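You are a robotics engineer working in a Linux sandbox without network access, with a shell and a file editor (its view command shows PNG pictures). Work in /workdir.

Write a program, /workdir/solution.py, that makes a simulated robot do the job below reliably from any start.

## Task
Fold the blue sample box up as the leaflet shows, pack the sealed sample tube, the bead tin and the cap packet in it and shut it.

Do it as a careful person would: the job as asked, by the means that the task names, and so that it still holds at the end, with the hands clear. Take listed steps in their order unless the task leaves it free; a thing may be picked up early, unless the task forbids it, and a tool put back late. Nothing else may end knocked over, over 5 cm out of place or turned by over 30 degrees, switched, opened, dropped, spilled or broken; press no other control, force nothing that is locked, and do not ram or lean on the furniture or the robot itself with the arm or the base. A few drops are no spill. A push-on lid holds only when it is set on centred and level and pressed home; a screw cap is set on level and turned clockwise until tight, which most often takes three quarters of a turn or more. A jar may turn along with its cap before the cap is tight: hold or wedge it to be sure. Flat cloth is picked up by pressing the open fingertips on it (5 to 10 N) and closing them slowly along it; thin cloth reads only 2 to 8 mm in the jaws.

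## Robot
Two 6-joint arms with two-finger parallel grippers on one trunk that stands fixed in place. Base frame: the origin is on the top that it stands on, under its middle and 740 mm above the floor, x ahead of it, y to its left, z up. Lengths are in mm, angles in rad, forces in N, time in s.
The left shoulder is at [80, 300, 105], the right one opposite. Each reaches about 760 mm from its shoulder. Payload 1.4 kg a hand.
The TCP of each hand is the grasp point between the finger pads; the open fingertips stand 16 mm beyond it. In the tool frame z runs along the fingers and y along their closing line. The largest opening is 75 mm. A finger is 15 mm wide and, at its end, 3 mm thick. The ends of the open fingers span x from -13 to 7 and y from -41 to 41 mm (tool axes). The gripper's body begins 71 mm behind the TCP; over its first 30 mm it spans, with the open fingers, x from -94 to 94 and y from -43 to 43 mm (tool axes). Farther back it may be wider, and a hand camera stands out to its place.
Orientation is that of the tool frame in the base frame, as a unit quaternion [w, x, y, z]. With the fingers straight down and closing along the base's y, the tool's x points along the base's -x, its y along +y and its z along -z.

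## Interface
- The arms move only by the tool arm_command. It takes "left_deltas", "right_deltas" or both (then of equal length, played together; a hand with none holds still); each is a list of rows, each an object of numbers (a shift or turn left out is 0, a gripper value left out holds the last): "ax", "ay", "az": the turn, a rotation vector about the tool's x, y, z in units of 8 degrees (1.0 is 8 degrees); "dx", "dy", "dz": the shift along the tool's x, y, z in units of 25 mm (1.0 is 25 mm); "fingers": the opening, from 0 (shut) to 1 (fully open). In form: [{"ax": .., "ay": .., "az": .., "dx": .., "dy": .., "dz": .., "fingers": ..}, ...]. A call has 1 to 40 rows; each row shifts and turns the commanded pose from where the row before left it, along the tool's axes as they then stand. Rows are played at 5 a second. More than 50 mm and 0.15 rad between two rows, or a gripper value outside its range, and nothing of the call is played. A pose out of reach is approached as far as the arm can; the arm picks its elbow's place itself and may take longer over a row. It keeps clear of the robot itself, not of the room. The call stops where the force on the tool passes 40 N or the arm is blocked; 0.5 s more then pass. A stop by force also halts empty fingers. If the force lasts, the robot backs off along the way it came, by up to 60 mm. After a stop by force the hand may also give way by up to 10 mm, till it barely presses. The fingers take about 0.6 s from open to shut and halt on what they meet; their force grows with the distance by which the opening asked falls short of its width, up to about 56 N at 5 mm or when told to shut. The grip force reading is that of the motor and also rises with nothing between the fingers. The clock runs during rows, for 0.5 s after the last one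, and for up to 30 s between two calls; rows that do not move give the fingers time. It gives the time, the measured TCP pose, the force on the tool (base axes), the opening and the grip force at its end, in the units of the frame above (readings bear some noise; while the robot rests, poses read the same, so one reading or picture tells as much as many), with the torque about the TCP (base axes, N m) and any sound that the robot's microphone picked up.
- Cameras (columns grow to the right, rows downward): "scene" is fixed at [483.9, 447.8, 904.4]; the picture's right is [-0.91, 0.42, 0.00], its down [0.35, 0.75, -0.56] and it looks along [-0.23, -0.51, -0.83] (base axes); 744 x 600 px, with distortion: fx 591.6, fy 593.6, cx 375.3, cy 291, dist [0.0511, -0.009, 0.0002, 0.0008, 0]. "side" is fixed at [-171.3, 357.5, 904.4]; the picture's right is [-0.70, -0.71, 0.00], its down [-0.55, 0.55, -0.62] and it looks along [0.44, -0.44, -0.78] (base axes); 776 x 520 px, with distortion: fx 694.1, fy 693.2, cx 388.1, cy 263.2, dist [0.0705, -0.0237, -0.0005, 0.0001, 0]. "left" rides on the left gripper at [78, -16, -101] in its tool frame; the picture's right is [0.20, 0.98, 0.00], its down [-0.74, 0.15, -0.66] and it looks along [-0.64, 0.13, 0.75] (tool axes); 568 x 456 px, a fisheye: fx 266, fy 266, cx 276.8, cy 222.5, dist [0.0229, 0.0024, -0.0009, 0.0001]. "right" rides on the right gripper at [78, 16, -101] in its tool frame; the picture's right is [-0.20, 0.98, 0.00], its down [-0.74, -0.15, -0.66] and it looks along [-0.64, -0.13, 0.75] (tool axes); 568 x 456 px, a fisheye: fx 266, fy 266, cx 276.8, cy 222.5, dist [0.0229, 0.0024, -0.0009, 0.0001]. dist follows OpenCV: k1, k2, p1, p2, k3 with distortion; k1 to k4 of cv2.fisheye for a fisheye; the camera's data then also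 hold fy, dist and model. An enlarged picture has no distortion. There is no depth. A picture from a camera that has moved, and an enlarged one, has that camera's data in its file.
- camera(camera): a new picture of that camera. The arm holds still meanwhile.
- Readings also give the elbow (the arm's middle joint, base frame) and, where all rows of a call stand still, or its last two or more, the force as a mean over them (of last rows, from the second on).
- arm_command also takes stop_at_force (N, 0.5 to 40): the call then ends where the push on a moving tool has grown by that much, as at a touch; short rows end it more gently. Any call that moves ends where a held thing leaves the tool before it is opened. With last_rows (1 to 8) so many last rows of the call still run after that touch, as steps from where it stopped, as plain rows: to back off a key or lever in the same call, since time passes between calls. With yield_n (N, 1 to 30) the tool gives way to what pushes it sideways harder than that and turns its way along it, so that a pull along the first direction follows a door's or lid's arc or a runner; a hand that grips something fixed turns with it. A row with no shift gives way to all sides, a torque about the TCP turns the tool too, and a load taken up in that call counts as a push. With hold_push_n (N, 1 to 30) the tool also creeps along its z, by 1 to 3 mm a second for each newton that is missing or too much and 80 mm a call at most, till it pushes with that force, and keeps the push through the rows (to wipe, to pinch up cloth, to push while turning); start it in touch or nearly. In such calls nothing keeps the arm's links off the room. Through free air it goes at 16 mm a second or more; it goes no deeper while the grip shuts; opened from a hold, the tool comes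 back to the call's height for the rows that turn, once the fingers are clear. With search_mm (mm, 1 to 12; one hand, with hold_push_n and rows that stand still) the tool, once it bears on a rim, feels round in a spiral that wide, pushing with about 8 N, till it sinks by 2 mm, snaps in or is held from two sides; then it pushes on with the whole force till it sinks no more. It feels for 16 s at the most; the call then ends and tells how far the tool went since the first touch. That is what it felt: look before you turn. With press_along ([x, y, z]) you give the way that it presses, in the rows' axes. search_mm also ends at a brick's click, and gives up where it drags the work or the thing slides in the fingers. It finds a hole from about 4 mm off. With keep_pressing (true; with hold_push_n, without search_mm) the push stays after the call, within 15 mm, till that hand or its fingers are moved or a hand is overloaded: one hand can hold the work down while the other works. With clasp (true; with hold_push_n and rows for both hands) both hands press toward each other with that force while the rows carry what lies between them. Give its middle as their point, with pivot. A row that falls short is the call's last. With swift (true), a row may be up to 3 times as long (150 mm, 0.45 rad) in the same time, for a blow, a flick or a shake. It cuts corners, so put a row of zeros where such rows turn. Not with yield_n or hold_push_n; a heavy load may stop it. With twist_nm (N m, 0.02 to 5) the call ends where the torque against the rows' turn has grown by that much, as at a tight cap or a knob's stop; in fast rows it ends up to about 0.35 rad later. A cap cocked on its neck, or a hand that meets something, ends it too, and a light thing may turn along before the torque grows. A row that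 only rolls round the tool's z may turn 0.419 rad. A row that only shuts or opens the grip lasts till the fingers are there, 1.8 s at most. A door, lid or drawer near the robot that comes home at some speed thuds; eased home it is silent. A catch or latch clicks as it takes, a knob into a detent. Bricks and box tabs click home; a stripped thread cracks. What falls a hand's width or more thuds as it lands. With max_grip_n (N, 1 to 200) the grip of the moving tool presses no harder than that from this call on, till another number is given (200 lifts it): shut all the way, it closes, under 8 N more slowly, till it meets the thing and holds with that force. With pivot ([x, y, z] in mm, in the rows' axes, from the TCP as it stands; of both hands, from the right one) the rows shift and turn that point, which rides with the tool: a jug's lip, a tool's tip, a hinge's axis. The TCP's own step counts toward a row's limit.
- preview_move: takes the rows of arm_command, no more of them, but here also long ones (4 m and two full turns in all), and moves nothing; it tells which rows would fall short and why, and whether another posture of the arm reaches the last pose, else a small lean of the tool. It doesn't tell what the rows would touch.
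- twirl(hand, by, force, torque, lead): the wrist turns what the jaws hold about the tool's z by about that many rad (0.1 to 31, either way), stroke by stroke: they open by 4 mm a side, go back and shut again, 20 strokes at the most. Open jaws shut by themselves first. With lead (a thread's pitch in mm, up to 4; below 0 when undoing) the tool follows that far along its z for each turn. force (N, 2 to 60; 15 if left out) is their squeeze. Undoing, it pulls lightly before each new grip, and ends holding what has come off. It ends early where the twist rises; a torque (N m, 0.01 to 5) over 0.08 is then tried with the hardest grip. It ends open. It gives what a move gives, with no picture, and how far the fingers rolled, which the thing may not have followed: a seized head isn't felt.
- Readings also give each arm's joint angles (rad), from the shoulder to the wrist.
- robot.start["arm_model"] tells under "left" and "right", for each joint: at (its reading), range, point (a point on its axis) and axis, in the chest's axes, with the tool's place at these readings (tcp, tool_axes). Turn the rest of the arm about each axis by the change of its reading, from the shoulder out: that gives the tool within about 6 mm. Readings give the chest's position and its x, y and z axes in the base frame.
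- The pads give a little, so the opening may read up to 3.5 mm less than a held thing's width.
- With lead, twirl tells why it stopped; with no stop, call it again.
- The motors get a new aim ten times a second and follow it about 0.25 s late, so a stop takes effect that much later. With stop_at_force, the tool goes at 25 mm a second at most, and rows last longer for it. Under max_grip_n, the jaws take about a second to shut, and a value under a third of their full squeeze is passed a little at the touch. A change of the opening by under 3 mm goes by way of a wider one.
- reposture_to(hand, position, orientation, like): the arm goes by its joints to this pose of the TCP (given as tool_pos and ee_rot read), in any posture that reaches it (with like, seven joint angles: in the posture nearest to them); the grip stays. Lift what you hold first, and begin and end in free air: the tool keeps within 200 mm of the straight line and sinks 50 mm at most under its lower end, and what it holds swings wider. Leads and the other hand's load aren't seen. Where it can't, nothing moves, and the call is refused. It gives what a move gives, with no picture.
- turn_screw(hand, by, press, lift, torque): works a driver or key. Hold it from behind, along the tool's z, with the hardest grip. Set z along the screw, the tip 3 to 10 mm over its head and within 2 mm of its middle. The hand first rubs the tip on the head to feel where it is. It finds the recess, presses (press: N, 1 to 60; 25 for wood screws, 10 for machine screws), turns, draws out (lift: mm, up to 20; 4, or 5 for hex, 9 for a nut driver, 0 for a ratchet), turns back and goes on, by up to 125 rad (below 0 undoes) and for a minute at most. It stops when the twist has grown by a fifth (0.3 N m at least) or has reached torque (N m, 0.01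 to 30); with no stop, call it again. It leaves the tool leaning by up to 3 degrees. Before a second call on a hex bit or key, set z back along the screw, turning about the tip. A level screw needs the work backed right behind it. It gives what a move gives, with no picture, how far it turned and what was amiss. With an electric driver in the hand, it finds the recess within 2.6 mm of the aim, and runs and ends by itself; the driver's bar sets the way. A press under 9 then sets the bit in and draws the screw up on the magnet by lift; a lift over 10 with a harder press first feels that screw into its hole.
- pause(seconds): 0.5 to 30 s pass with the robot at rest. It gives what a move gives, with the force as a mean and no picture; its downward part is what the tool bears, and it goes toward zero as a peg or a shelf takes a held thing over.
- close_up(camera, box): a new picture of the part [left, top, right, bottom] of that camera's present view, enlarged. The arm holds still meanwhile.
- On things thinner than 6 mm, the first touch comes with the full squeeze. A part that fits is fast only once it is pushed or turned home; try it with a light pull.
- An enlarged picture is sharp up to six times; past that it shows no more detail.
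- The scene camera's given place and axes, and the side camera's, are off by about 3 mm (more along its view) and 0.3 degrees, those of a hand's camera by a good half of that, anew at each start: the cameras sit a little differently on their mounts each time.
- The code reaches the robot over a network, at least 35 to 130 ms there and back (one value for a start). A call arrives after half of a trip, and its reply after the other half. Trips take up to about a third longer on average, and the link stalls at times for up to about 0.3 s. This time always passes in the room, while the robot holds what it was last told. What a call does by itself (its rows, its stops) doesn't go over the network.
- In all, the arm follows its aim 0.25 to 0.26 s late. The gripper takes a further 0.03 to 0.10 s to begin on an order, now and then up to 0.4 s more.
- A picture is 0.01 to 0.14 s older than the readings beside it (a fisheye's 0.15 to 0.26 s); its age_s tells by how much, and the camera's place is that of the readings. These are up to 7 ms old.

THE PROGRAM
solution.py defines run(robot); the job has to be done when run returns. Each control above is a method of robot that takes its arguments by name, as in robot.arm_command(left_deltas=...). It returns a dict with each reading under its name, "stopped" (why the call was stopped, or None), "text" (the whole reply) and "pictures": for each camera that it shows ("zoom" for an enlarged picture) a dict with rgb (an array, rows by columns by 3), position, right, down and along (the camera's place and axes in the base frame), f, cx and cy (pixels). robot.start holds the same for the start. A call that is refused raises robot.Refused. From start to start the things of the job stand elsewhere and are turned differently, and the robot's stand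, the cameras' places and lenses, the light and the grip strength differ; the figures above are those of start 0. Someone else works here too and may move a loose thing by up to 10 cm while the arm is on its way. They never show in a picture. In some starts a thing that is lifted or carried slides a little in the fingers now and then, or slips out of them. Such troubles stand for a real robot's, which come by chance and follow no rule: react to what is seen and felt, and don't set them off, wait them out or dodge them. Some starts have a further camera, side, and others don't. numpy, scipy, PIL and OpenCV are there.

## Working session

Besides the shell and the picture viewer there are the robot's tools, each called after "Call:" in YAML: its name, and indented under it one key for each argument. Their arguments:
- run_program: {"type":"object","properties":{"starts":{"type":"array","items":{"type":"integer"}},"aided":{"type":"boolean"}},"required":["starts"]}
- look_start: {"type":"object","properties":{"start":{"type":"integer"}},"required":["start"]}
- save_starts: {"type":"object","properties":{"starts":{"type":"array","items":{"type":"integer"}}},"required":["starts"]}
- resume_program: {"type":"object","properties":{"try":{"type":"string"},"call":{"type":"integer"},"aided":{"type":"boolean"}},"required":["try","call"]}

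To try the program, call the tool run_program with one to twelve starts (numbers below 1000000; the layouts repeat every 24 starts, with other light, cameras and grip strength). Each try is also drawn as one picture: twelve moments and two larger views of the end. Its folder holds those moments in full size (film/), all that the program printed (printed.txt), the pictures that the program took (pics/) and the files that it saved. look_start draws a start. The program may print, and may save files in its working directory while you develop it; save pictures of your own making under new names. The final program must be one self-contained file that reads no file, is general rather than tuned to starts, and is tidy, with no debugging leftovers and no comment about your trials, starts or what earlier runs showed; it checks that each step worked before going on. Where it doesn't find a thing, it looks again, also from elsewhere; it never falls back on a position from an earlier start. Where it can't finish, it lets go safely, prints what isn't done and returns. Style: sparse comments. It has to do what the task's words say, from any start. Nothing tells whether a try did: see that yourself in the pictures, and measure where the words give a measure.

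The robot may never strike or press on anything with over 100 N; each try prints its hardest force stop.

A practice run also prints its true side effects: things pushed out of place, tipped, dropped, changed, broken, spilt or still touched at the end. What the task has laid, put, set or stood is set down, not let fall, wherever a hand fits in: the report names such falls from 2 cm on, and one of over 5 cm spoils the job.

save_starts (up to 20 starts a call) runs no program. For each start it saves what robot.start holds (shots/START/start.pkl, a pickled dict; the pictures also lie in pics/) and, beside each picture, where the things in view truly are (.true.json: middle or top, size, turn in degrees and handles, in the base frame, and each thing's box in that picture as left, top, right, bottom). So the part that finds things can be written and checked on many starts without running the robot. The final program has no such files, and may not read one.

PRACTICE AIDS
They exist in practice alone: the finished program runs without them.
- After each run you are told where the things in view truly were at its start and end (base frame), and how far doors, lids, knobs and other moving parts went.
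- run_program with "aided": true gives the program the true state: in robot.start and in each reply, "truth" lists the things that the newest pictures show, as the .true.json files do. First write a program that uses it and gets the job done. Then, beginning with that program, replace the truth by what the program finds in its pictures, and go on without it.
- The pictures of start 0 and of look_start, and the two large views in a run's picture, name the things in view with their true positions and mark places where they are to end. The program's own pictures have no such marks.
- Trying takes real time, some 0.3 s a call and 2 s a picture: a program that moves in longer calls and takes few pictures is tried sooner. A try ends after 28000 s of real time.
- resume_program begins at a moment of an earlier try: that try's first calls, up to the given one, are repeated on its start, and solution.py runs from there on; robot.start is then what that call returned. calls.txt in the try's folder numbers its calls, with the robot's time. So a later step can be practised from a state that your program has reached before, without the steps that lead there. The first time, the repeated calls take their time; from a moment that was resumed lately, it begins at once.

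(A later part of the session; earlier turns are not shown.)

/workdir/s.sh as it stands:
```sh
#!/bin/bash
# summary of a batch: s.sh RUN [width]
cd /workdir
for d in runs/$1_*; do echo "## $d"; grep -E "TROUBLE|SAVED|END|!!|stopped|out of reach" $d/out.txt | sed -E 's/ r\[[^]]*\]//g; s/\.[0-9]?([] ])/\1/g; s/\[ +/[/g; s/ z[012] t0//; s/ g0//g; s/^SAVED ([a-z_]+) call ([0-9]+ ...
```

```bash
cd /workdir && ./s.sh 073 170 | grep -v "^#[0-9].*stopped" | cut -c1-170
```

```text
## runs/073_start14
   seen sc 0.89 bare 0.01 [203 -174   -2]  !!place [201.0, -184]
survey:23 
93 #59 stroke:1493 |r [71 -0 1] d[0 0 0] F[1 0 5] o63 box 157 -178 -4  ['stopped in row 3 (right hand): the force on the tool passed its limit at 40 N (the readings are f
TROUBLE raise_sides stopped in row 3 (right hand): the force on the tool passed its limit at 40 N (the readings are from after the stop); the commanded pose is now the me
   seen ri,sc 0.00 bare 0.03 [273 -156  179]  !hind+ 0(-5) !!place [251.0, -158]
227 #126 stroke:1493 |r [-58 -1 13] d[0 0 0] F[-1 1 3] o31 box 230 -160 -177 side-=104  ['stopped in row 18 (right hand): the force on the tool passed its limit at 43 N (
TROUBLE raise_sides stopped in row 18 (right hand): the force on the tool passed its limit at 43 N (the readings are from after the stop); the commanded pose is now the m
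raise_sides:143 turn_ears:185 curl_front:211 roll_front:223 
487 #253 stroke:1493 |r [-59 186 8 ] d[0 0 0] F[0 0 5] o24 box 277 -77 176 wing-=100  ['stopped in row 21 (right hand): the force on the tool passed its limit at 42 N (th
TROUBLE raise_wings stopped in row 21 (right hand): the force on the tool passed its limit at 42 N (the readings are from after the stop); the commanded pose is now the m
602 #313 stroke:1484 |r [79 182 -1 ] d[0 0 0] F[-1 2 13] o66 g2 box 321 -147 -174  ['stopped in row 4 (right hand): the force on the tool passed its limit at 40 N (the re
TROUBLE raise_wings stopped in row 4 (right hand): the force on the tool passed its limit at 40 N (the readings are from after the stop); the commanded pose is now the me
622 #326 stroke:1484 |r [81 187 -0] d[0 0 0] F[3 3 18] o64 g6 box 318 -147 -174  ['stopped in row 4 (right hand): the force on the tool passed its limit at 40 N (the read
TROUBLE raise_wings stopped in row 4 (right hand): the force on the tool passed its limit at 40 N (the readings are from after the stop); the commanded pose is now the me
643 #339 stroke:1484 |r [79 185 -0] d[0 0 0] F[1 1 15] o64 g1 box 315 -147 -174  ['stopped in row 4 (right hand): the force on the tool passed its limit at 40 N (the read
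TROUBLE raise_wings stopped in row 4 (right hand): the force on the tool passed its limit at 40 N (the readings are from after the stop); the commanded pose is now the me
## runs/073_start16
   seen sc 0.82 bare 0.02 [175  -91  -177]  !!place [168.0, -97]
survey:23 
   seen ri,sc 0.00 bare 0.08 [175   -93  -177]  !!place [150.0, -98]
   seen ri,sc 0.00 bare 0.14 [154  -95 -177]  !!place [130.0, -101]
82 #53 stroke:1493 |r [-51 43 6] d[0 0 0] F[-1 -2 28] o36 box 132 -101 -177 side-=125  ["right hand out of reach, approached as far as the arm can: row 13 (row 13: the ar
TROUBLE raise_sides a pose was out of reach
84 #54 withdraw:1311 |r [-56 42 10] d[0 0 0] F[-3 -2 33] o51 side-=102  ["right hand out of reach, approached as far as the arm can: row 3 (row 3: the arm would meet the 
86 #55 withdraw:1311 |r [-56 43 10] d[0 0 0] F[-1 -2 31] o49 side-=104  ["right hand out of reach, approached as far as the arm can: row 3 (row 3: the arm would meet the 
87 #56 withdraw:1311 |r [-55 43 9] d[0 0 0] F[-1 -1 32] o48  ["right hand out of reach, approached as far as the arm can: row 3 (row 3: the arm would meet the robot's bod
   seen ri,sc 0.00 bare 0.05 [285  -124 -180]  !!place [309.0, -128]
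161 #96 stroke:1493 |r [72 -20 -1] d[0 0 0] F[0 -1 3] o68  ['stopped in row 3 (right hand): the force on the tool passed its limit at 40 N (the readings are from after th
TROUBLE raise_sides stopped in row 3 (right hand): the force on the tool passed its limit at 40 N (the readings are from after the stop); the commanded pose is now the me
raise_sides:122 
   seen ri 0.00 bare 0.09 [312  -134  -183]  !fore+ 0(-7) !side- 84(78) !fore- 0(-8) !!place [302.0, -133]
287 #161 turn_ear:1534 |l [72 -97 11] d[0 0 0] F[2 -4 11] o35 box 311 -144 170 fore+=4 side+=69  ['stopped in row 19 (left hand): the force on the tool passed its limit a
TROUBLE turn_ears stopped in row 19 (left hand): the force on the tool passed its limit at 44 N (the readings are from after the stop); the commanded pose is now the me
   seen le 0.00 bare 0.21 [320 -127  -180]  !hind- 92(87) !!place [299.0, -136]
turn_ears:206 
424 #225 curl_front:1560 |l [11 -156 21] d[0 0 0] F[0 0 0] o44 box 299 -134 -173  ['stopped in row 3 (left hand): the force on the tool passed its limit at 40 N (the read
TROUBLE curl_front stopped in row 3 (left hand): the force on the tool passed its limit at 40 N (the readings are from after the stop); the commanded pose is now the mea
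464 #241 curl_front:1560 |l [9 -152 21] d[0 0 0] F[0 0 0] o45 box 298 -132 -173  ['stopped in row 3 (left hand): the force on the tool passed its limit at 40 N (the readi
TROUBLE curl_front stopped in row 3 (left hand): the force on the tool passed its limit at 40 N (the readings are from after the stop); the commanded pose is now the mea
503 #257 curl_front:1560 |l [9 -140 22] d[0 0 0] F[0 0 1] o45 box 298 -131 -173  ['stopped in row 5 (left hand): the force on the tool passed its limit at 40 N (the readi
TROUBLE curl_front stopped in row 5 (left hand): the force on the tool passed its limit at 40 N (the readings are from after the stop); the commanded pose is now the mea
543 #273 curl_front:1560 |l [8 -149 21] d[0 0 0] F[-1 1 -1] o45 box 297 -130 -173  ['stopped in row 3 (left hand): the force on the tool passed its limit at 40 N (the rea
TROUBLE curl_front stopped in row 3 (left hand): the force on the tool passed its limit at 40 N (the readings are from after the stop); the commanded pose is now the mea
## runs/073_start18
survey:23 raise_sides:104 
TROUBLE turn_ears the ear hind- does not stay in
   seen le 0.00 bare 0.21 [296 -86 179]  !side- 87(70) !!place [270.0, -96]
TROUBLE turn_ears the box has been moved
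turn_ears:230 curl_front:269 roll_front:282 
580 #296 stroke:1484 |r [-82 187 1 ] d[0 0 0] F[-1 0 1] o64 box 293 -110 166  ['stopped in row 4 (right hand): the force on the tool passed its limit at 40 N (the reading
TROUBLE raise_wings stopped in row 4 (right hand): the force on the tool passed its limit at 40 N (the readings are from after the stop); the commanded pose is now the me
618 #316 stroke:1484 |r [-78 187 0] d[0 0 0] F[0 0 5] o66 box 282 -102 163  ['stopped in row 4 (right hand): the force on the tool passed its limit at 40 N (the readings 
TROUBLE raise_wings stopped in row 4 (right hand): the force on the tool passed its limit at 40 N (the readings are from after the stop); the commanded pose is now the me
728 #372 stroke:1484 |r [81 186 -0] d[0 0 0] F[3 3 15] o66 box 313 -119 -176  ['stopped in row 4 (right hand): the force on the tool passed its limit at 40 N (the reading
TROUBLE raise_wings stopped in row 4 (right hand): the force on the tool passed its limit at 40 N (the readings are from after the stop); the commanded pose is now the me
raise_wings:399 
   seen ri,sc 0.00 bare 0.05 [312 -123  184]  !!place [305.0, -99]
raise_flap:431 raise_back:452 pack:496 shut:512 
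END box 309 -94 180 back=87 hind+=89 hind-=89 lid=92 wing+=90 wing-=88 side+=90 
## runs/073_start20
   seen si 0.83 bare 0.02 [232 -234 -141]  !!place [228.0, -243]
4 #5 calibrate:1246 |l [-40 -47 100] d[0 0 0] F[-2 -3 -1] o74 box 228 -243 -142  ['left hand out of reach, approached as far as the arm can: row 12 (row 12: the arm would
13 #13 park:1213 |l [-31 -41 81] d[0 0 0] F[-1 -1 -1] o74  ['left hand out of reach, approached as far as the arm can: row 1 (row 1: the arm would meet the other arm; sho
TROUBLE survey a pose was out of reach
14 #14 withdraw:1311 |l [-31 -41 81] d[0 0 0] F[-1 -1 0] o74  ['left hand out of reach, approached as far as the arm can: row 3 (row 3: the arm would meet the other arm; 
survey:40 
105 #69 stroke:1493 |r [-64 -2 16] d[0 0 0] F[4 1 12] o46 box 220 -250 -141 side-=88  ['stopped in row 12 (right hand): the force on the tool passed its limit at 47 N (th
TROUBLE raise_sides stopped in row 12 (right hand): the force on the tool passed its limit at 47 N (the readings are from after the stop); the commanded pose is now the m
   seen ri 0.73 bare 0.02 [215 -254 -140]  !side- 63(58) !!place [208.0, -259]
   seen ri 0.67 bare 0.02 [216 -251 -138]  !side- 86(80) !!place [208.0, -258]
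208 #123 stroke:1493 |r [73 -17 2] d[0 0 0] F[1 1 1] o63 box 293 -277 133  ['stopped in row 3 (right hand): the force on the tool passed its limit at 40 N (the readings a
TROUBLE raise_sides stopped in row 3 (right hand): the force on the tool passed its limit at 40 N (the readings are from after the stop); the commanded pose is now the me
raise_sides:156 
308 #175 turn_ear:1530 |r [-70 101 62] d[0 0 0] F[2 0 -1] o35  ['right hand out of reach, approached as far as the arm can: row 4 (row 4: joint 4 at its end (1 is at the 
TROUBLE turn_ears a pose was out of reach
343 #190 turn_ear:1530 |r [-70 106 63] d[0 0 0] F[1 0 0] o35  ['right hand out of reach, approached as far as the arm can: row 2 (row 2: joint 4 at its end (1 is at the s
TROUBLE turn_ears a pose was out of reach
379 #205 turn_ear:1530 |r [-67 105 64] d[0 0 0] F[2 -1 -1] o35  ['right hand out of reach, approached as far as the arm can: row 2 (row 2: joint 4 at its end (1 is at the
TROUBLE turn_ears a pose was out of reach
414 #220 turn_ear:1530 |r [-66 107 63] d[0 0 0] F[-1 1 1] o35  ['right hand out of reach, approached as far as the arm can: row 2 (row 2: joint 4 at its end (1 is at the 
TROUBLE turn_ears a pose was out of reach
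## runs/073_start3
survey:23 
112 #72 stroke:1493 |l [55 38 7] d[0 0 0] F[5 0 18] o32 box 142 214 -89 side+=122  ["left hand out of reach, approached as far as the arm can: row 15 (row 15: the arm wou
TROUBLE raise_sides a pose was out of reach
   seen le,sc,si 0.00 bare 0.43 [141 214  -89]  !!place [141.0, 280]
   seen le,sc,si 0.00 bare 0.43 [141 214  -89]  !!place [141.0, 280]
TROUBLE raise_sides the box cannot be taken hold of
TROUBLE raise_sides the box cannot be taken hold of
TROUBLE raise_sides the box cannot be taken hold of
## runs/073_start4
   seen sc 0.79 bare 0.03 [70 135 -89 ]  !!place [73.0, 145]
survey:23 
   seen le,sc 0.00 bare 0.10 [282 139  -1 ]  !hind+ 0(-8) !!place [304.0, 141]
raise_sides:122 
   seen le 0.42 bare 0.04 [303 152  -0]  !side+ 84(77) !fore+ -0(-7) !side- 87(82) !!place [318.0, 145]
   seen le 0.48 bare 0.02 [309 151   0]  !fore+ -0(-7) !side- 87(76) !hind- 100(89) !!place [318.0, 146]
   seen ri 0.43 bare 0.06 [310 136  -1]  !fore+ -0(-7) !!place [315.0, 150]
turn_ears:175 
362 #196 curl_front:1560 |r [-9 -152 21] d[0 0 0] F[-1 0 0] o45 box 313 151 1  ['stopped in row 3 (right hand): the force on the tool passed its limit at 40 N (the readin
TROUBLE curl_front stopped in row 3 (right hand): the force on the tool passed its limit at 40 N (the readings are from after the stop); the commanded pose is now the me
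TROUBLE curl_front the rim does not stay bent
curl_front:275 
535 #284 roll_front:1584 |r [-9 -57 39] d[0 0 0] F[-1 -2 2] o34 box 314 141 1 rim=56 inner=67 front=86 fore-=89 fore+=89 side+=84 side-=84  ['stopped in row 23 (right han
TROUBLE roll_front stopped in row 23 (right hand): the force on the tool passed its limit at 44 N (the readings are from after the stop); the commanded pose is now the m
582 #301 roll_front:1584 |r [-11 -55 50 ] d[0 0 0] F[-1 -5 16] o33 inner=52 fore-=119 fore+=113 side+=81  ['stopped in row 23 (right hand): the force on the tool passed i
TROUBLE roll_front stopped in row 23 (right hand): the force on the tool passed its limit at 45 N (the readings are from after the stop); the commanded pose is now the m
628 #318 roll_front:1584 |r [-11 -53 48] d[0 0 0] F[0 -1 11] o47 box 307 178 -2 inner=54 fore-=119 fore+=116 side+=82 side-=82  ['stopped in row 23 (right hand): the forc
TROUBLE roll_front stopped in row 23 (right hand): the force on the tool passed its limit at 44 N (the readings are from after the stop); the commanded pose is now the m
633 #321 park:1213 |r [-26 -54 95] d[0 0 0] F[1 1 0] o51  ['right hand out of reach, approached as far as the arm can: row 1 (row 1: joint 4 at its end (1 is at the shoul
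779 #375 roll_front:1588 |r [18 -67 46] d[0 0 0] F[-3 0 9] o16 g12 box 307 198 -3 rim=36 inner=93 front=85 fore+=89 fore-=89 side-=85 side+=85  ['stopped in row 10 (right
TROUBLE roll_front stopped in row 10 (right hand): the force on the tool passed its limit at 40 N (the readings are from after the stop); the commanded pose is now the m
## runs/073_start8
   seen si 0.78 bare 0.03 [229 -246  122]  !!place [228.0, -235]
4 #5 calibrate:1246 |l [59 -46 100] d[0 0 0] F[2 0 -1] o75 box 228 -235 122  ['left hand out of reach, approached as far as the arm can: row 12 (row 12: the arm would mee
   seen le 0.93 bare 0.00 [229 -245  122]  !!place [228.0, -235]
   seen le 0.86 bare 0.01 [231 -245  122]  !!place [228.0, -235]
   seen le 0.91 bare 0.01 [232 -245   122 ]  !!place [228.0, -235]
   seen le 0.98 bare 0.01 [232 -245   122 ]  !!place [228.0, -235]
   seen ri 0.96 bare 0.00 [231 -244  122 ]  !!place [228.0, -235]
   seen ri 0.91 bare 0.00 [231 -244  122 ]  !!place [228.0, -235]
   seen ri 0.94 bare 0.01 [231 -243  122 ]  !!place [228.0, -235]
   seen ri 0.98 bare 0.00 [231 -243  122 ]  !!place [228.0, -235]
survey:23 
   seen ri,sc 0.96 bare 0.01 [229 -241   122]  !!place [226.0, -232]
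   seen ri,sc 0.97 bare 0.01 [228 -241  122]  !!place [226.0, -232]
   seen ri,sc 0.94 bare 0.01 [234 -259  117]  !hind+ -0(-8) !!place [231.0, -251]
   seen ri,sc 0.90 bare 0.01 [234 -259  117]  !hind+ -0(-8) !!place [231.0, -251]
   seen ri,sc 0.68 bare 0.01 [236 -264   116]  !fore+ 0(-19) !hind+ -0(-26) !!place [233.0, -255]
   seen ri,sc 0.77 bare 0.02 [236 -264   117 ]  !fore+ 0(-19) !hind+ -0(-26) !!place [233.0, -255]
   seen ri,sc 0.61 bare 0.01 [227 -250  118]  !side+ 83(76) !fore+ 0(-19) !hind+ -0(-22) !!place [224.0, -242]
   seen ri,sc 0.70 bare 0.02 [227 -250  118]  !side+ 83(76) !fore+ 0(-19) !hind+ -0(-22) !!place [224.0, -242]
   seen ri,sc 0.65 bare 0.02 [219 -239  120]  !side+ 83(76) !fore+ 0(-19) !hind+ -0(-22) !!place [216.0, -230]
   seen ri,sc 0.59 bare 0.02 [219 -238  120]  !side+ 83(76) !fore+ 0(-19) !hind+ -0(-22) !side- 62(57) !!place [216.0, -230]
raise_sides:93 
   seen ri,sc 0.64 bare 0.02 [336 -211  179]  !fore+ 0(-17) !hind+ -0(-25) !fore- 0(-6) !hind- 0(-6) !!place [334.0, -203]
195 #114 turn_ear:1534 |r [85 103 34] d[0 0 0] F[2 2 12] o36  ['stopped in row 4 (right hand): the force on the tool passed its limit at 45 N (the readings are from after
TROUBLE turn_ears stopped in row 4 (right hand): the force on the tool passed its limit at 45 N (the readings are from after the stop); the commanded pose is now the me
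245 #135 turn_ear:1530 |r [-71 102 61] d[0 0 0] F[2 0 -1] o36  ['right hand out of reach, approached as far as the arm can: row 4 (row 4: joint 4 at its end (1 is at the 
TROUBLE turn_ears a pose was out of reach
   seen ri,sc,si 0.84 bare 0.02 [336 -211  179]  !fore+ 0(-17) !fore- 0(-6) !hind- 0(-6) !!place [334.0, -203]
280 #150 turn_ear:1530 |r [-70 106 63] d[0 0 0] F[0 0 0] o36  ['right hand out of reach, approached as far as the arm can: row 2 (row 2: joint 4 at its end (1 is at the s
TROUBLE turn_ears a pose was out of reach
   seen ri,sc,si 0.84 bare 0.02 [336 -211  179]  !fore+ 0(-17) !fore- 0(-6) !hind- 0(-6) !!place [334.0, -203]
314 #165 turn_ear:1530 |r [-71 105 63] d[0 0 0] F[2 -1 -1] o35  ['right hand out of reach, approached as far as the arm can: row 2 (row 2: joint 4 at its end (1 is at the
TROUBLE turn_ears a pose was out of reach
## runs/073_start9
   seen sc 0.90 bare 0.02 [265 -177 -176]  !!place [269.0, -196]
   seen si 0.94 bare 0.02 [269 -182 -176]  !!place [269.0, -196]
   seen le 0.99 bare 0.01 [270 -184 -176]  !!place [269.0, -196]
   seen le 0.91 bare 0.01 [269  -184 -176]  !!place [269.0, -196]
   seen le 0.97 bare 0.01 [269 -184 -176]  !!place [269.0, -196]
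   seen le 0.97 bare 0.01 [269 -184 -176]  !!place [269.0, -196]
   seen ri 0.98 bare 0.00 [267 -186 -176]  !!place [269.0, -196]
survey:23 
   seen ri,sc 0.93 bare 0.01 [271 -186 -176]  !!place [274.0, -196]
   seen ri,sc 0.93 bare 0.01 [271 -187  -176]  !!place [274.0, -196]
   seen ri,sc 0.83 bare 0.01 [252 -190 -174]  !!place [255.0, -199]
   seen ri,sc 0.00 bare 0.04 [303 -156 -182]  !hind- 0(-7) !!place [327.0, -170]
raise_sides:104 
   seen ri 0.40 bare 0.03 [311 -173 -182]  !side+ 89(82) !fore+ 0(-7) !hind+ 0(-7) !fore- 0(-7) !!place [326.0, -171]
TROUBLE turn_ears the ear hind+ does not stay in
TROUBLE turn_ears the ear hind+ does not stay in
419 #205 turn_ear:1530 |r [83 106 62] d[0 0 0] F[-1 0 0] o36  ['right hand out of reach, approached as far as the arm can: row 2 (row 2: joint 6 at its end (1 is at the s
TROUBLE turn_ears a pose was out of reach
TROUBLE turn_ears the ear hind+ does not stay in
00:36:45
```

```bash
cd /workdir && cat > k.sh <<'EOF'
#!/bin/bash
# k.sh RUN_DIR FROM TO PATTERN [width] [lines]
cd /workdir; sed -n "/$2/,/$3/p" runs/$1/out.txt | sed -E 's/^[0-9.]+ //; s/\[ +/[/g; s/ r\[[^]]*\]//g; s/\(the readings.*//; s/ z[012] t0//; s/\.[0-9]?([] ])/\1/g; s/ +\]/]/g; s/ g0//' | grep -E "$4" | cut -c1-${5:-150} | head -${6:-40}
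EOF
./k.sh 073_start9 "===== turn_ears" TROUBLE "turn_ear|station|scan|hold_down" 170 22; echo; ./k.sh 073_start18 "===== turn_ears" TROUBLE "turn_ear:153[4-9]|station|scan|wait" 170 22; echo;  ./k.sh 073_start16 "===== turn_ears" SAVED "turn_ear:153[4-9]|station|scan|withdraw" 170 30
```

```text
===== turn_ears
station [42] 0.1s [324  -163 -184] margin 0.04 crowd 3
#105 turn_ears:1519 |r [-0 138 74] d[-0 1 1] F[0 0 0] o36  
#106 hold_down:1502 |l [1 -124 56] d[1 -0 1] F[-1 2 1] o74  
#108 hold_down:1504 |l [1 -101 15] d[1 -1 -0] F[1 -1 0] o74  
#109 hold_down:1505 |l [3 -106 -3] d[3 -6 -9] F[4 -1 32] o74  
#110 hold_down:1508 |l [1 -104 2] d[1 -4 -3] F[3 -3 25] o74  
#111 turn_ear:1530 |r [75 105 61] d[0 1 0] F[0 0 0] o36  
#115 turn_ear:1534 |r [46 29 12] d[-0 0 0] F[0 0 0] o36 box 327 -170 175 side+=49 hind+=-5 fore+=-5  
#117 turn_ear:1537 |r [23 88 62] d[0 1 -0] F[0 0 -1] o36  
   scan hind+ -10..100 -> -8 true -5
#119 turn_ear:1530 |r [79 104 61] d[0 0 0] F[0 2 1] o36  
#121 turn_ear:1534 |r [46 29 13] d[0 1 1] F[-1 1 0] o36  
#123 turn_ear:1537 |r [23 87 62] d[1 0 -0] F[1 -1 -1] o36  
   scan hind+ -18..100 -> -19 true -6
#125 turn_ear:1530 |r [83 103 62] d[-1 -0 0] F[1 0 0] o36  
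#127 turn_ear:1534 |r [47 29 12] d[1 0 0] F[0 0 0] o36  
#129 turn_ear:1537 |r [21 87 62] d[-0 0 0] F[-1 0 0] o36  
   scan hind+ -29..100 -> -26 true -5
#131 turn_ear:1530 |r [87 105 62] d[0 1 0] F[-1 1 1] o36  
#133 turn_ear:1534 |r [45 28 13] d[-0 0 1] F[-1 1 0] o36 side+=44  
#135 turn_ear:1537 |r [23 88 62] d[0 1 0] F[1 -1 0] o36  

station [27] 32.1s [296 -85 179] margin 0.12 crowd 1
#118 turn_ear:1534 |r [48 38 11] d[0 2 -0] F[-1 0 0] o36 hind+=159 side+=77  
#119 wait box 294 -87 180  
#120 turn_ear:1537 |r [25 94 61] d[1 -0 -0] F[0 0 -1] o36 hind+=91  
   scan hind+ -10..100 -> 100 true 91
#124 turn_ear:1534 |r [-45 35 12] d[1 -0 0] F[0 1 1] o36 side-=84  
#125 wait  
#126 turn_ear:1537 |r [-21 95 61] d[2 0 -0] F[-1 0 -1] o36  
   scan hind- -10..100 -> -11 true -33
#134 turn_ear:1534 |r [-46 37 11] d[0 1 -0] F[2 0 -1] o36 side-=82  
#135 wait  
#136 turn_ear:1537 |r [-21 95 59] d[1 0 -2] F[-1 0 -1] o36  
   scan hind- -21..100 -> -23 true -33
#144 turn_ear:1534 |r [-84 95 20] d[-36 59 8] F[0 22 28] o37 g4 box 294 -86 180 side-=76  
#145 wait  
#146 turn_ear:1537 |r [-23 96 60] d[-0 1 -1] F[0 1 0] o36 side-=80  
   scan hind- -34..100 -> -32 true -32
#150 turn_ear:1534 |r [-86 94 20] d[-39 58 8] F[-2 22 25] o37 g5 side-=76  
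#151 wait  
#152 turn_ear:1537 |r [-24 97 61] d[-1 3 -1] F[0 0 -1] o36 box 294 -85 180 hind-=-6 side-=87  
   scan hind- -43..100 -> -3 true -6

station [27] 0.1s [312 -131 -183] margin 0.05 crowd 2
#131 turn_ear:1534 |r [49 37 12] d[0 2 0] F[-1 0 0] o36 hind+=160 side+=76  
#133 turn_ear:1537 |r [25 97 62] d[0 1 -0] F[1 -1 -1] o36 hind+=92  
   scan hind+ -10..100 -> 100 true 92
#137 turn_ear:1534 |r [-59 41 11] d[-11 5 -0] F[-3 2 0] o36 g1 box 308 -129 176 hind-=-1 side-=93 fore-=-8  
#139 turn_ear:1537 |r [-22 93 59] d[2 -1 -3] F[0 0 -1] o36 box 302 -133 173 hind-=1 side-=78  
   scan hind- -10..100 -> 0 true 1
#147 turn_ear:1534 |r [-46 38 12] d[2 3 -0] F[1 1 0] o36 hind-=153 side-=73  
#149 turn_ear:1537 |r [-25 97 60] d[-1 2 -1] F[0 0 -1] o36 hind-=88  
   scan hind- -10..100 -> 92 true 88
station [42] 0.1s [305 -135 -187] margin 0.34 crowd 3
#161 turn_ear:1534 |l [72 -97 11] d[0 0 0] F[2 -4 11] o35 box 311 -144 170 fore+=4 side+=69  ['stopped in row 19 (left hand): the force on the tool passed its limit at 44
#162 withdraw:1311 |l [60 -123 68] d[0 0 0] F[1 0 1] o34 fore+=2  
#163 withdraw:1311 |r [4 130 69] d[0 0 0] F[-1 -1 -1] o75 box 310 -144 170  
   scan fore+ -10..100 -> 2 true 2
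station [42] 30.6s [320 -124 -180] margin 0.06 crowd 5
station [42] 0.1s [319 -125 -180] margin 0.30 crowd 5
#190 turn_ear:1534 |l [45 -40 11] d[2 -4 -0] F[0 -1 0] o35 fore+=144 side+=63  
#192 turn_ear:1537 |l [32 -86 62] d[2 -2 0] F[0 0 -1] o35 fore+=82  
   scan fore+ -10..100 -> 87 true 82
#196 turn_ear:1534 |l [-57 -62 9] d[-17 -26 -2] F[-3 -17 11] o36 g4 box 303 -134 -175 fore-=-2 side-=63  
#198 turn_ear:1537 |l [-23 -85 62] d[-0 -1 0] F[0 0 -2] o35 box 299 -136 -173 fore-=1 side-=76  
   scan fore- -10..100 -> 2 true 1
#202 turn_ear:1534 |l [-37 -38 11] d[3 -2 -0] F[1 -2 1] o35 fore-=141 side-=68  
#204 turn_ear:1537 |l [-21 -85 61] d[1 -1 -0] F[1 0 -1] o35 fore-=80  
   scan fore- -10..100 -> 82 true 80
```

```bash
cd /workdir && ./k.sh 073_start4 "===== curl_front" "SAVED" "curl_front:156[0-9]|scan|stroke:1486" 170 30; ./k.sh 073_start18 "===== curl_front" "SAVED" "curl_front:156[0-9]|scan|stroke:1486" 170 30;  ./k.sh 073_start16 "===== curl_front" "TROUBLE" "curl_front:15[56][0-9]|scan|stroke:1486" 170 30
```

```text
#182 stroke:1486 |l [-20 -120 11] d[-5 -1 -4] F[2 0 22] o62 g8 inner=15 rim=28  
   scan rim -6..48 -> 12 true 10
#196 curl_front:1560 |r [-9 -152 21] d[0 0 0] F[-1 0 0] o45 box 313 151 1  ['stopped in row 3 (right hand): the force on the tool passed its limit at 40 N 
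   scan front 0..60 -> 0 true 0 rim 0..94 -> 13 true 10
#212 curl_front:1560 |r [-8 -115 22] d[0 -1 2] F[-1 -4 3] o45 inner=5 rim=14 front=4  
#213 curl_front:1561 |r [-8 -24 64] d[0 4 3] F[0 -1 12] o44 inner=10 rim=47 front=107 fore-=152 side+=60 side-=67 fore+=141  
#214 curl_front:1562 |r [-7 -54 57] d[1 21 21] F[-1 -2 19] o44 inner=4 rim=20 front=90 fore-=96 fore+=97  
#217 curl_front:1564 |l [-9 20 -1] d[-8 -0 -5] F[0 0 24] o29 box 313 149 1 front=54 fore-=82 fore+=72  
#218 curl_front:1564 |r [-8 -130 99] d[0 0 0] F[1 -1 -1] o45  
#218 curl_front:1564 |r [-8 -130 99] d[0 0 0] F[1 -1 -1] o45  
   scan front 0..60 -> 54 true 54 rim 0..94 -> 22 true 21
#235 curl_front:1560 |r [-10 -99 54] d[-1 -0 2] F[-1 -2 0] o45 front=71 fore+=79  
#236 curl_front:1561 |r [-7 -22 65] d[1 6 5] F[0 0 12] o44 box 313 149 1 inner=12 rim=48 front=100 fore-=127 side-=70 fore+=128 side+=70  
#237 curl_front:1562 |r [-6 -53 55] d[2 22 20] F[1 -2 14] o45 g5 inner=6 rim=28 front=88 fore-=95 fore+=95  
#240 curl_front:1564 |l [-9 29 1] d[-6 3 -4] F[-1 4 22] o29 box 313 147 1 inner=3 rim=22 front=54 fore-=82 fore+=73  
#241 curl_front:1564 |r [-9 -128 100] d[0 0 0] F[0 1 0] o45  
#241 curl_front:1564 |r [-9 -128 100] d[0 0 0] F[0 1 0] o45  
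   scan front 0..60 -> 54 true 54 rim 0..94 -> 22 true 22
#258 curl_front:1560 |r [-9 -100 54] d[-0 -2 1] F[-2 -1 1] o45 front=69 fore+=80  
#259 curl_front:1561 |r [-6 -24 65] d[2 4 5] F[1 -2 15] o44 inner=12 rim=51 front=97 fore-=121 fore+=122 side-=74 side+=73  
#260 curl_front:1562 |r [-6 -58 54] d[2 17 19] F[1 -5 20] o44 inner=7 rim=107 front=49 fore-=94 fore+=91 side-=89 side+=90  
#262 curl_front:1564 |r [-9 -131 101] d[-0 -1 -0] F[0 -1 -1] o45 inner=2 rim=53 side-=82 side+=76 front=41 fore-=82 fore+=72  
   scan front 0..60 -> 42 true 41 rim 0..94 -> 55 true 53
#243 stroke:1486 |r [16 -121 11] d[1 -2 -4] F[1 0 24] o61 g9 inner=16 rim=27  
   scan rim -6..48 -> 12 true 10
#261 curl_front:1560 |l [8 -117 20] d[-0 -3 0] F[1 -2 3] o45 inner=5 rim=13 front=3  
#262 curl_front:1561 |l [11 -31 63] d[2 -1 2] F[-2 -7 21] o45 inner=11 rim=56 front=95 fore+=137 fore-=116 side+=81  
#263 curl_front:1562 |l [11 -58 55] d[2 17 19] F[0 -7 24] o44 inner=5 rim=104 front=61 fore+=88 fore-=95 side+=90 side-=89  
#265 curl_front:1564 |l [11 -129 101] d[2 1 -0] F[1 0 -1] o45 side+=84 rim=55 side-=76 front=37 fore+=84 fore-=81  
   scan front 0..60 -> 36 true 37 rim 0..94 -> 61 true 55
#213 stroke:1486 |r [17 -121 9] d[2 -2 -6] F[-1 -1 25] o62 g8 inner=26 rim=18  
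   scan rim -6..48 -> 12 true 4
#222 curl_front:1556 |l [9 -159 65] d[0 -1 0] F[0 -1 1] o44  
#224 curl_front:1559 |l [10 -159 22] d[1 -1 2] F[0 0 1] o44  
#225 curl_front:1560 |l [11 -156 21] d[0 0 0] F[0 0 0] o44 box 299 -134 -173  ['stopped in row 3 (left hand): the force on the tool passed its limit at 40 N 
```

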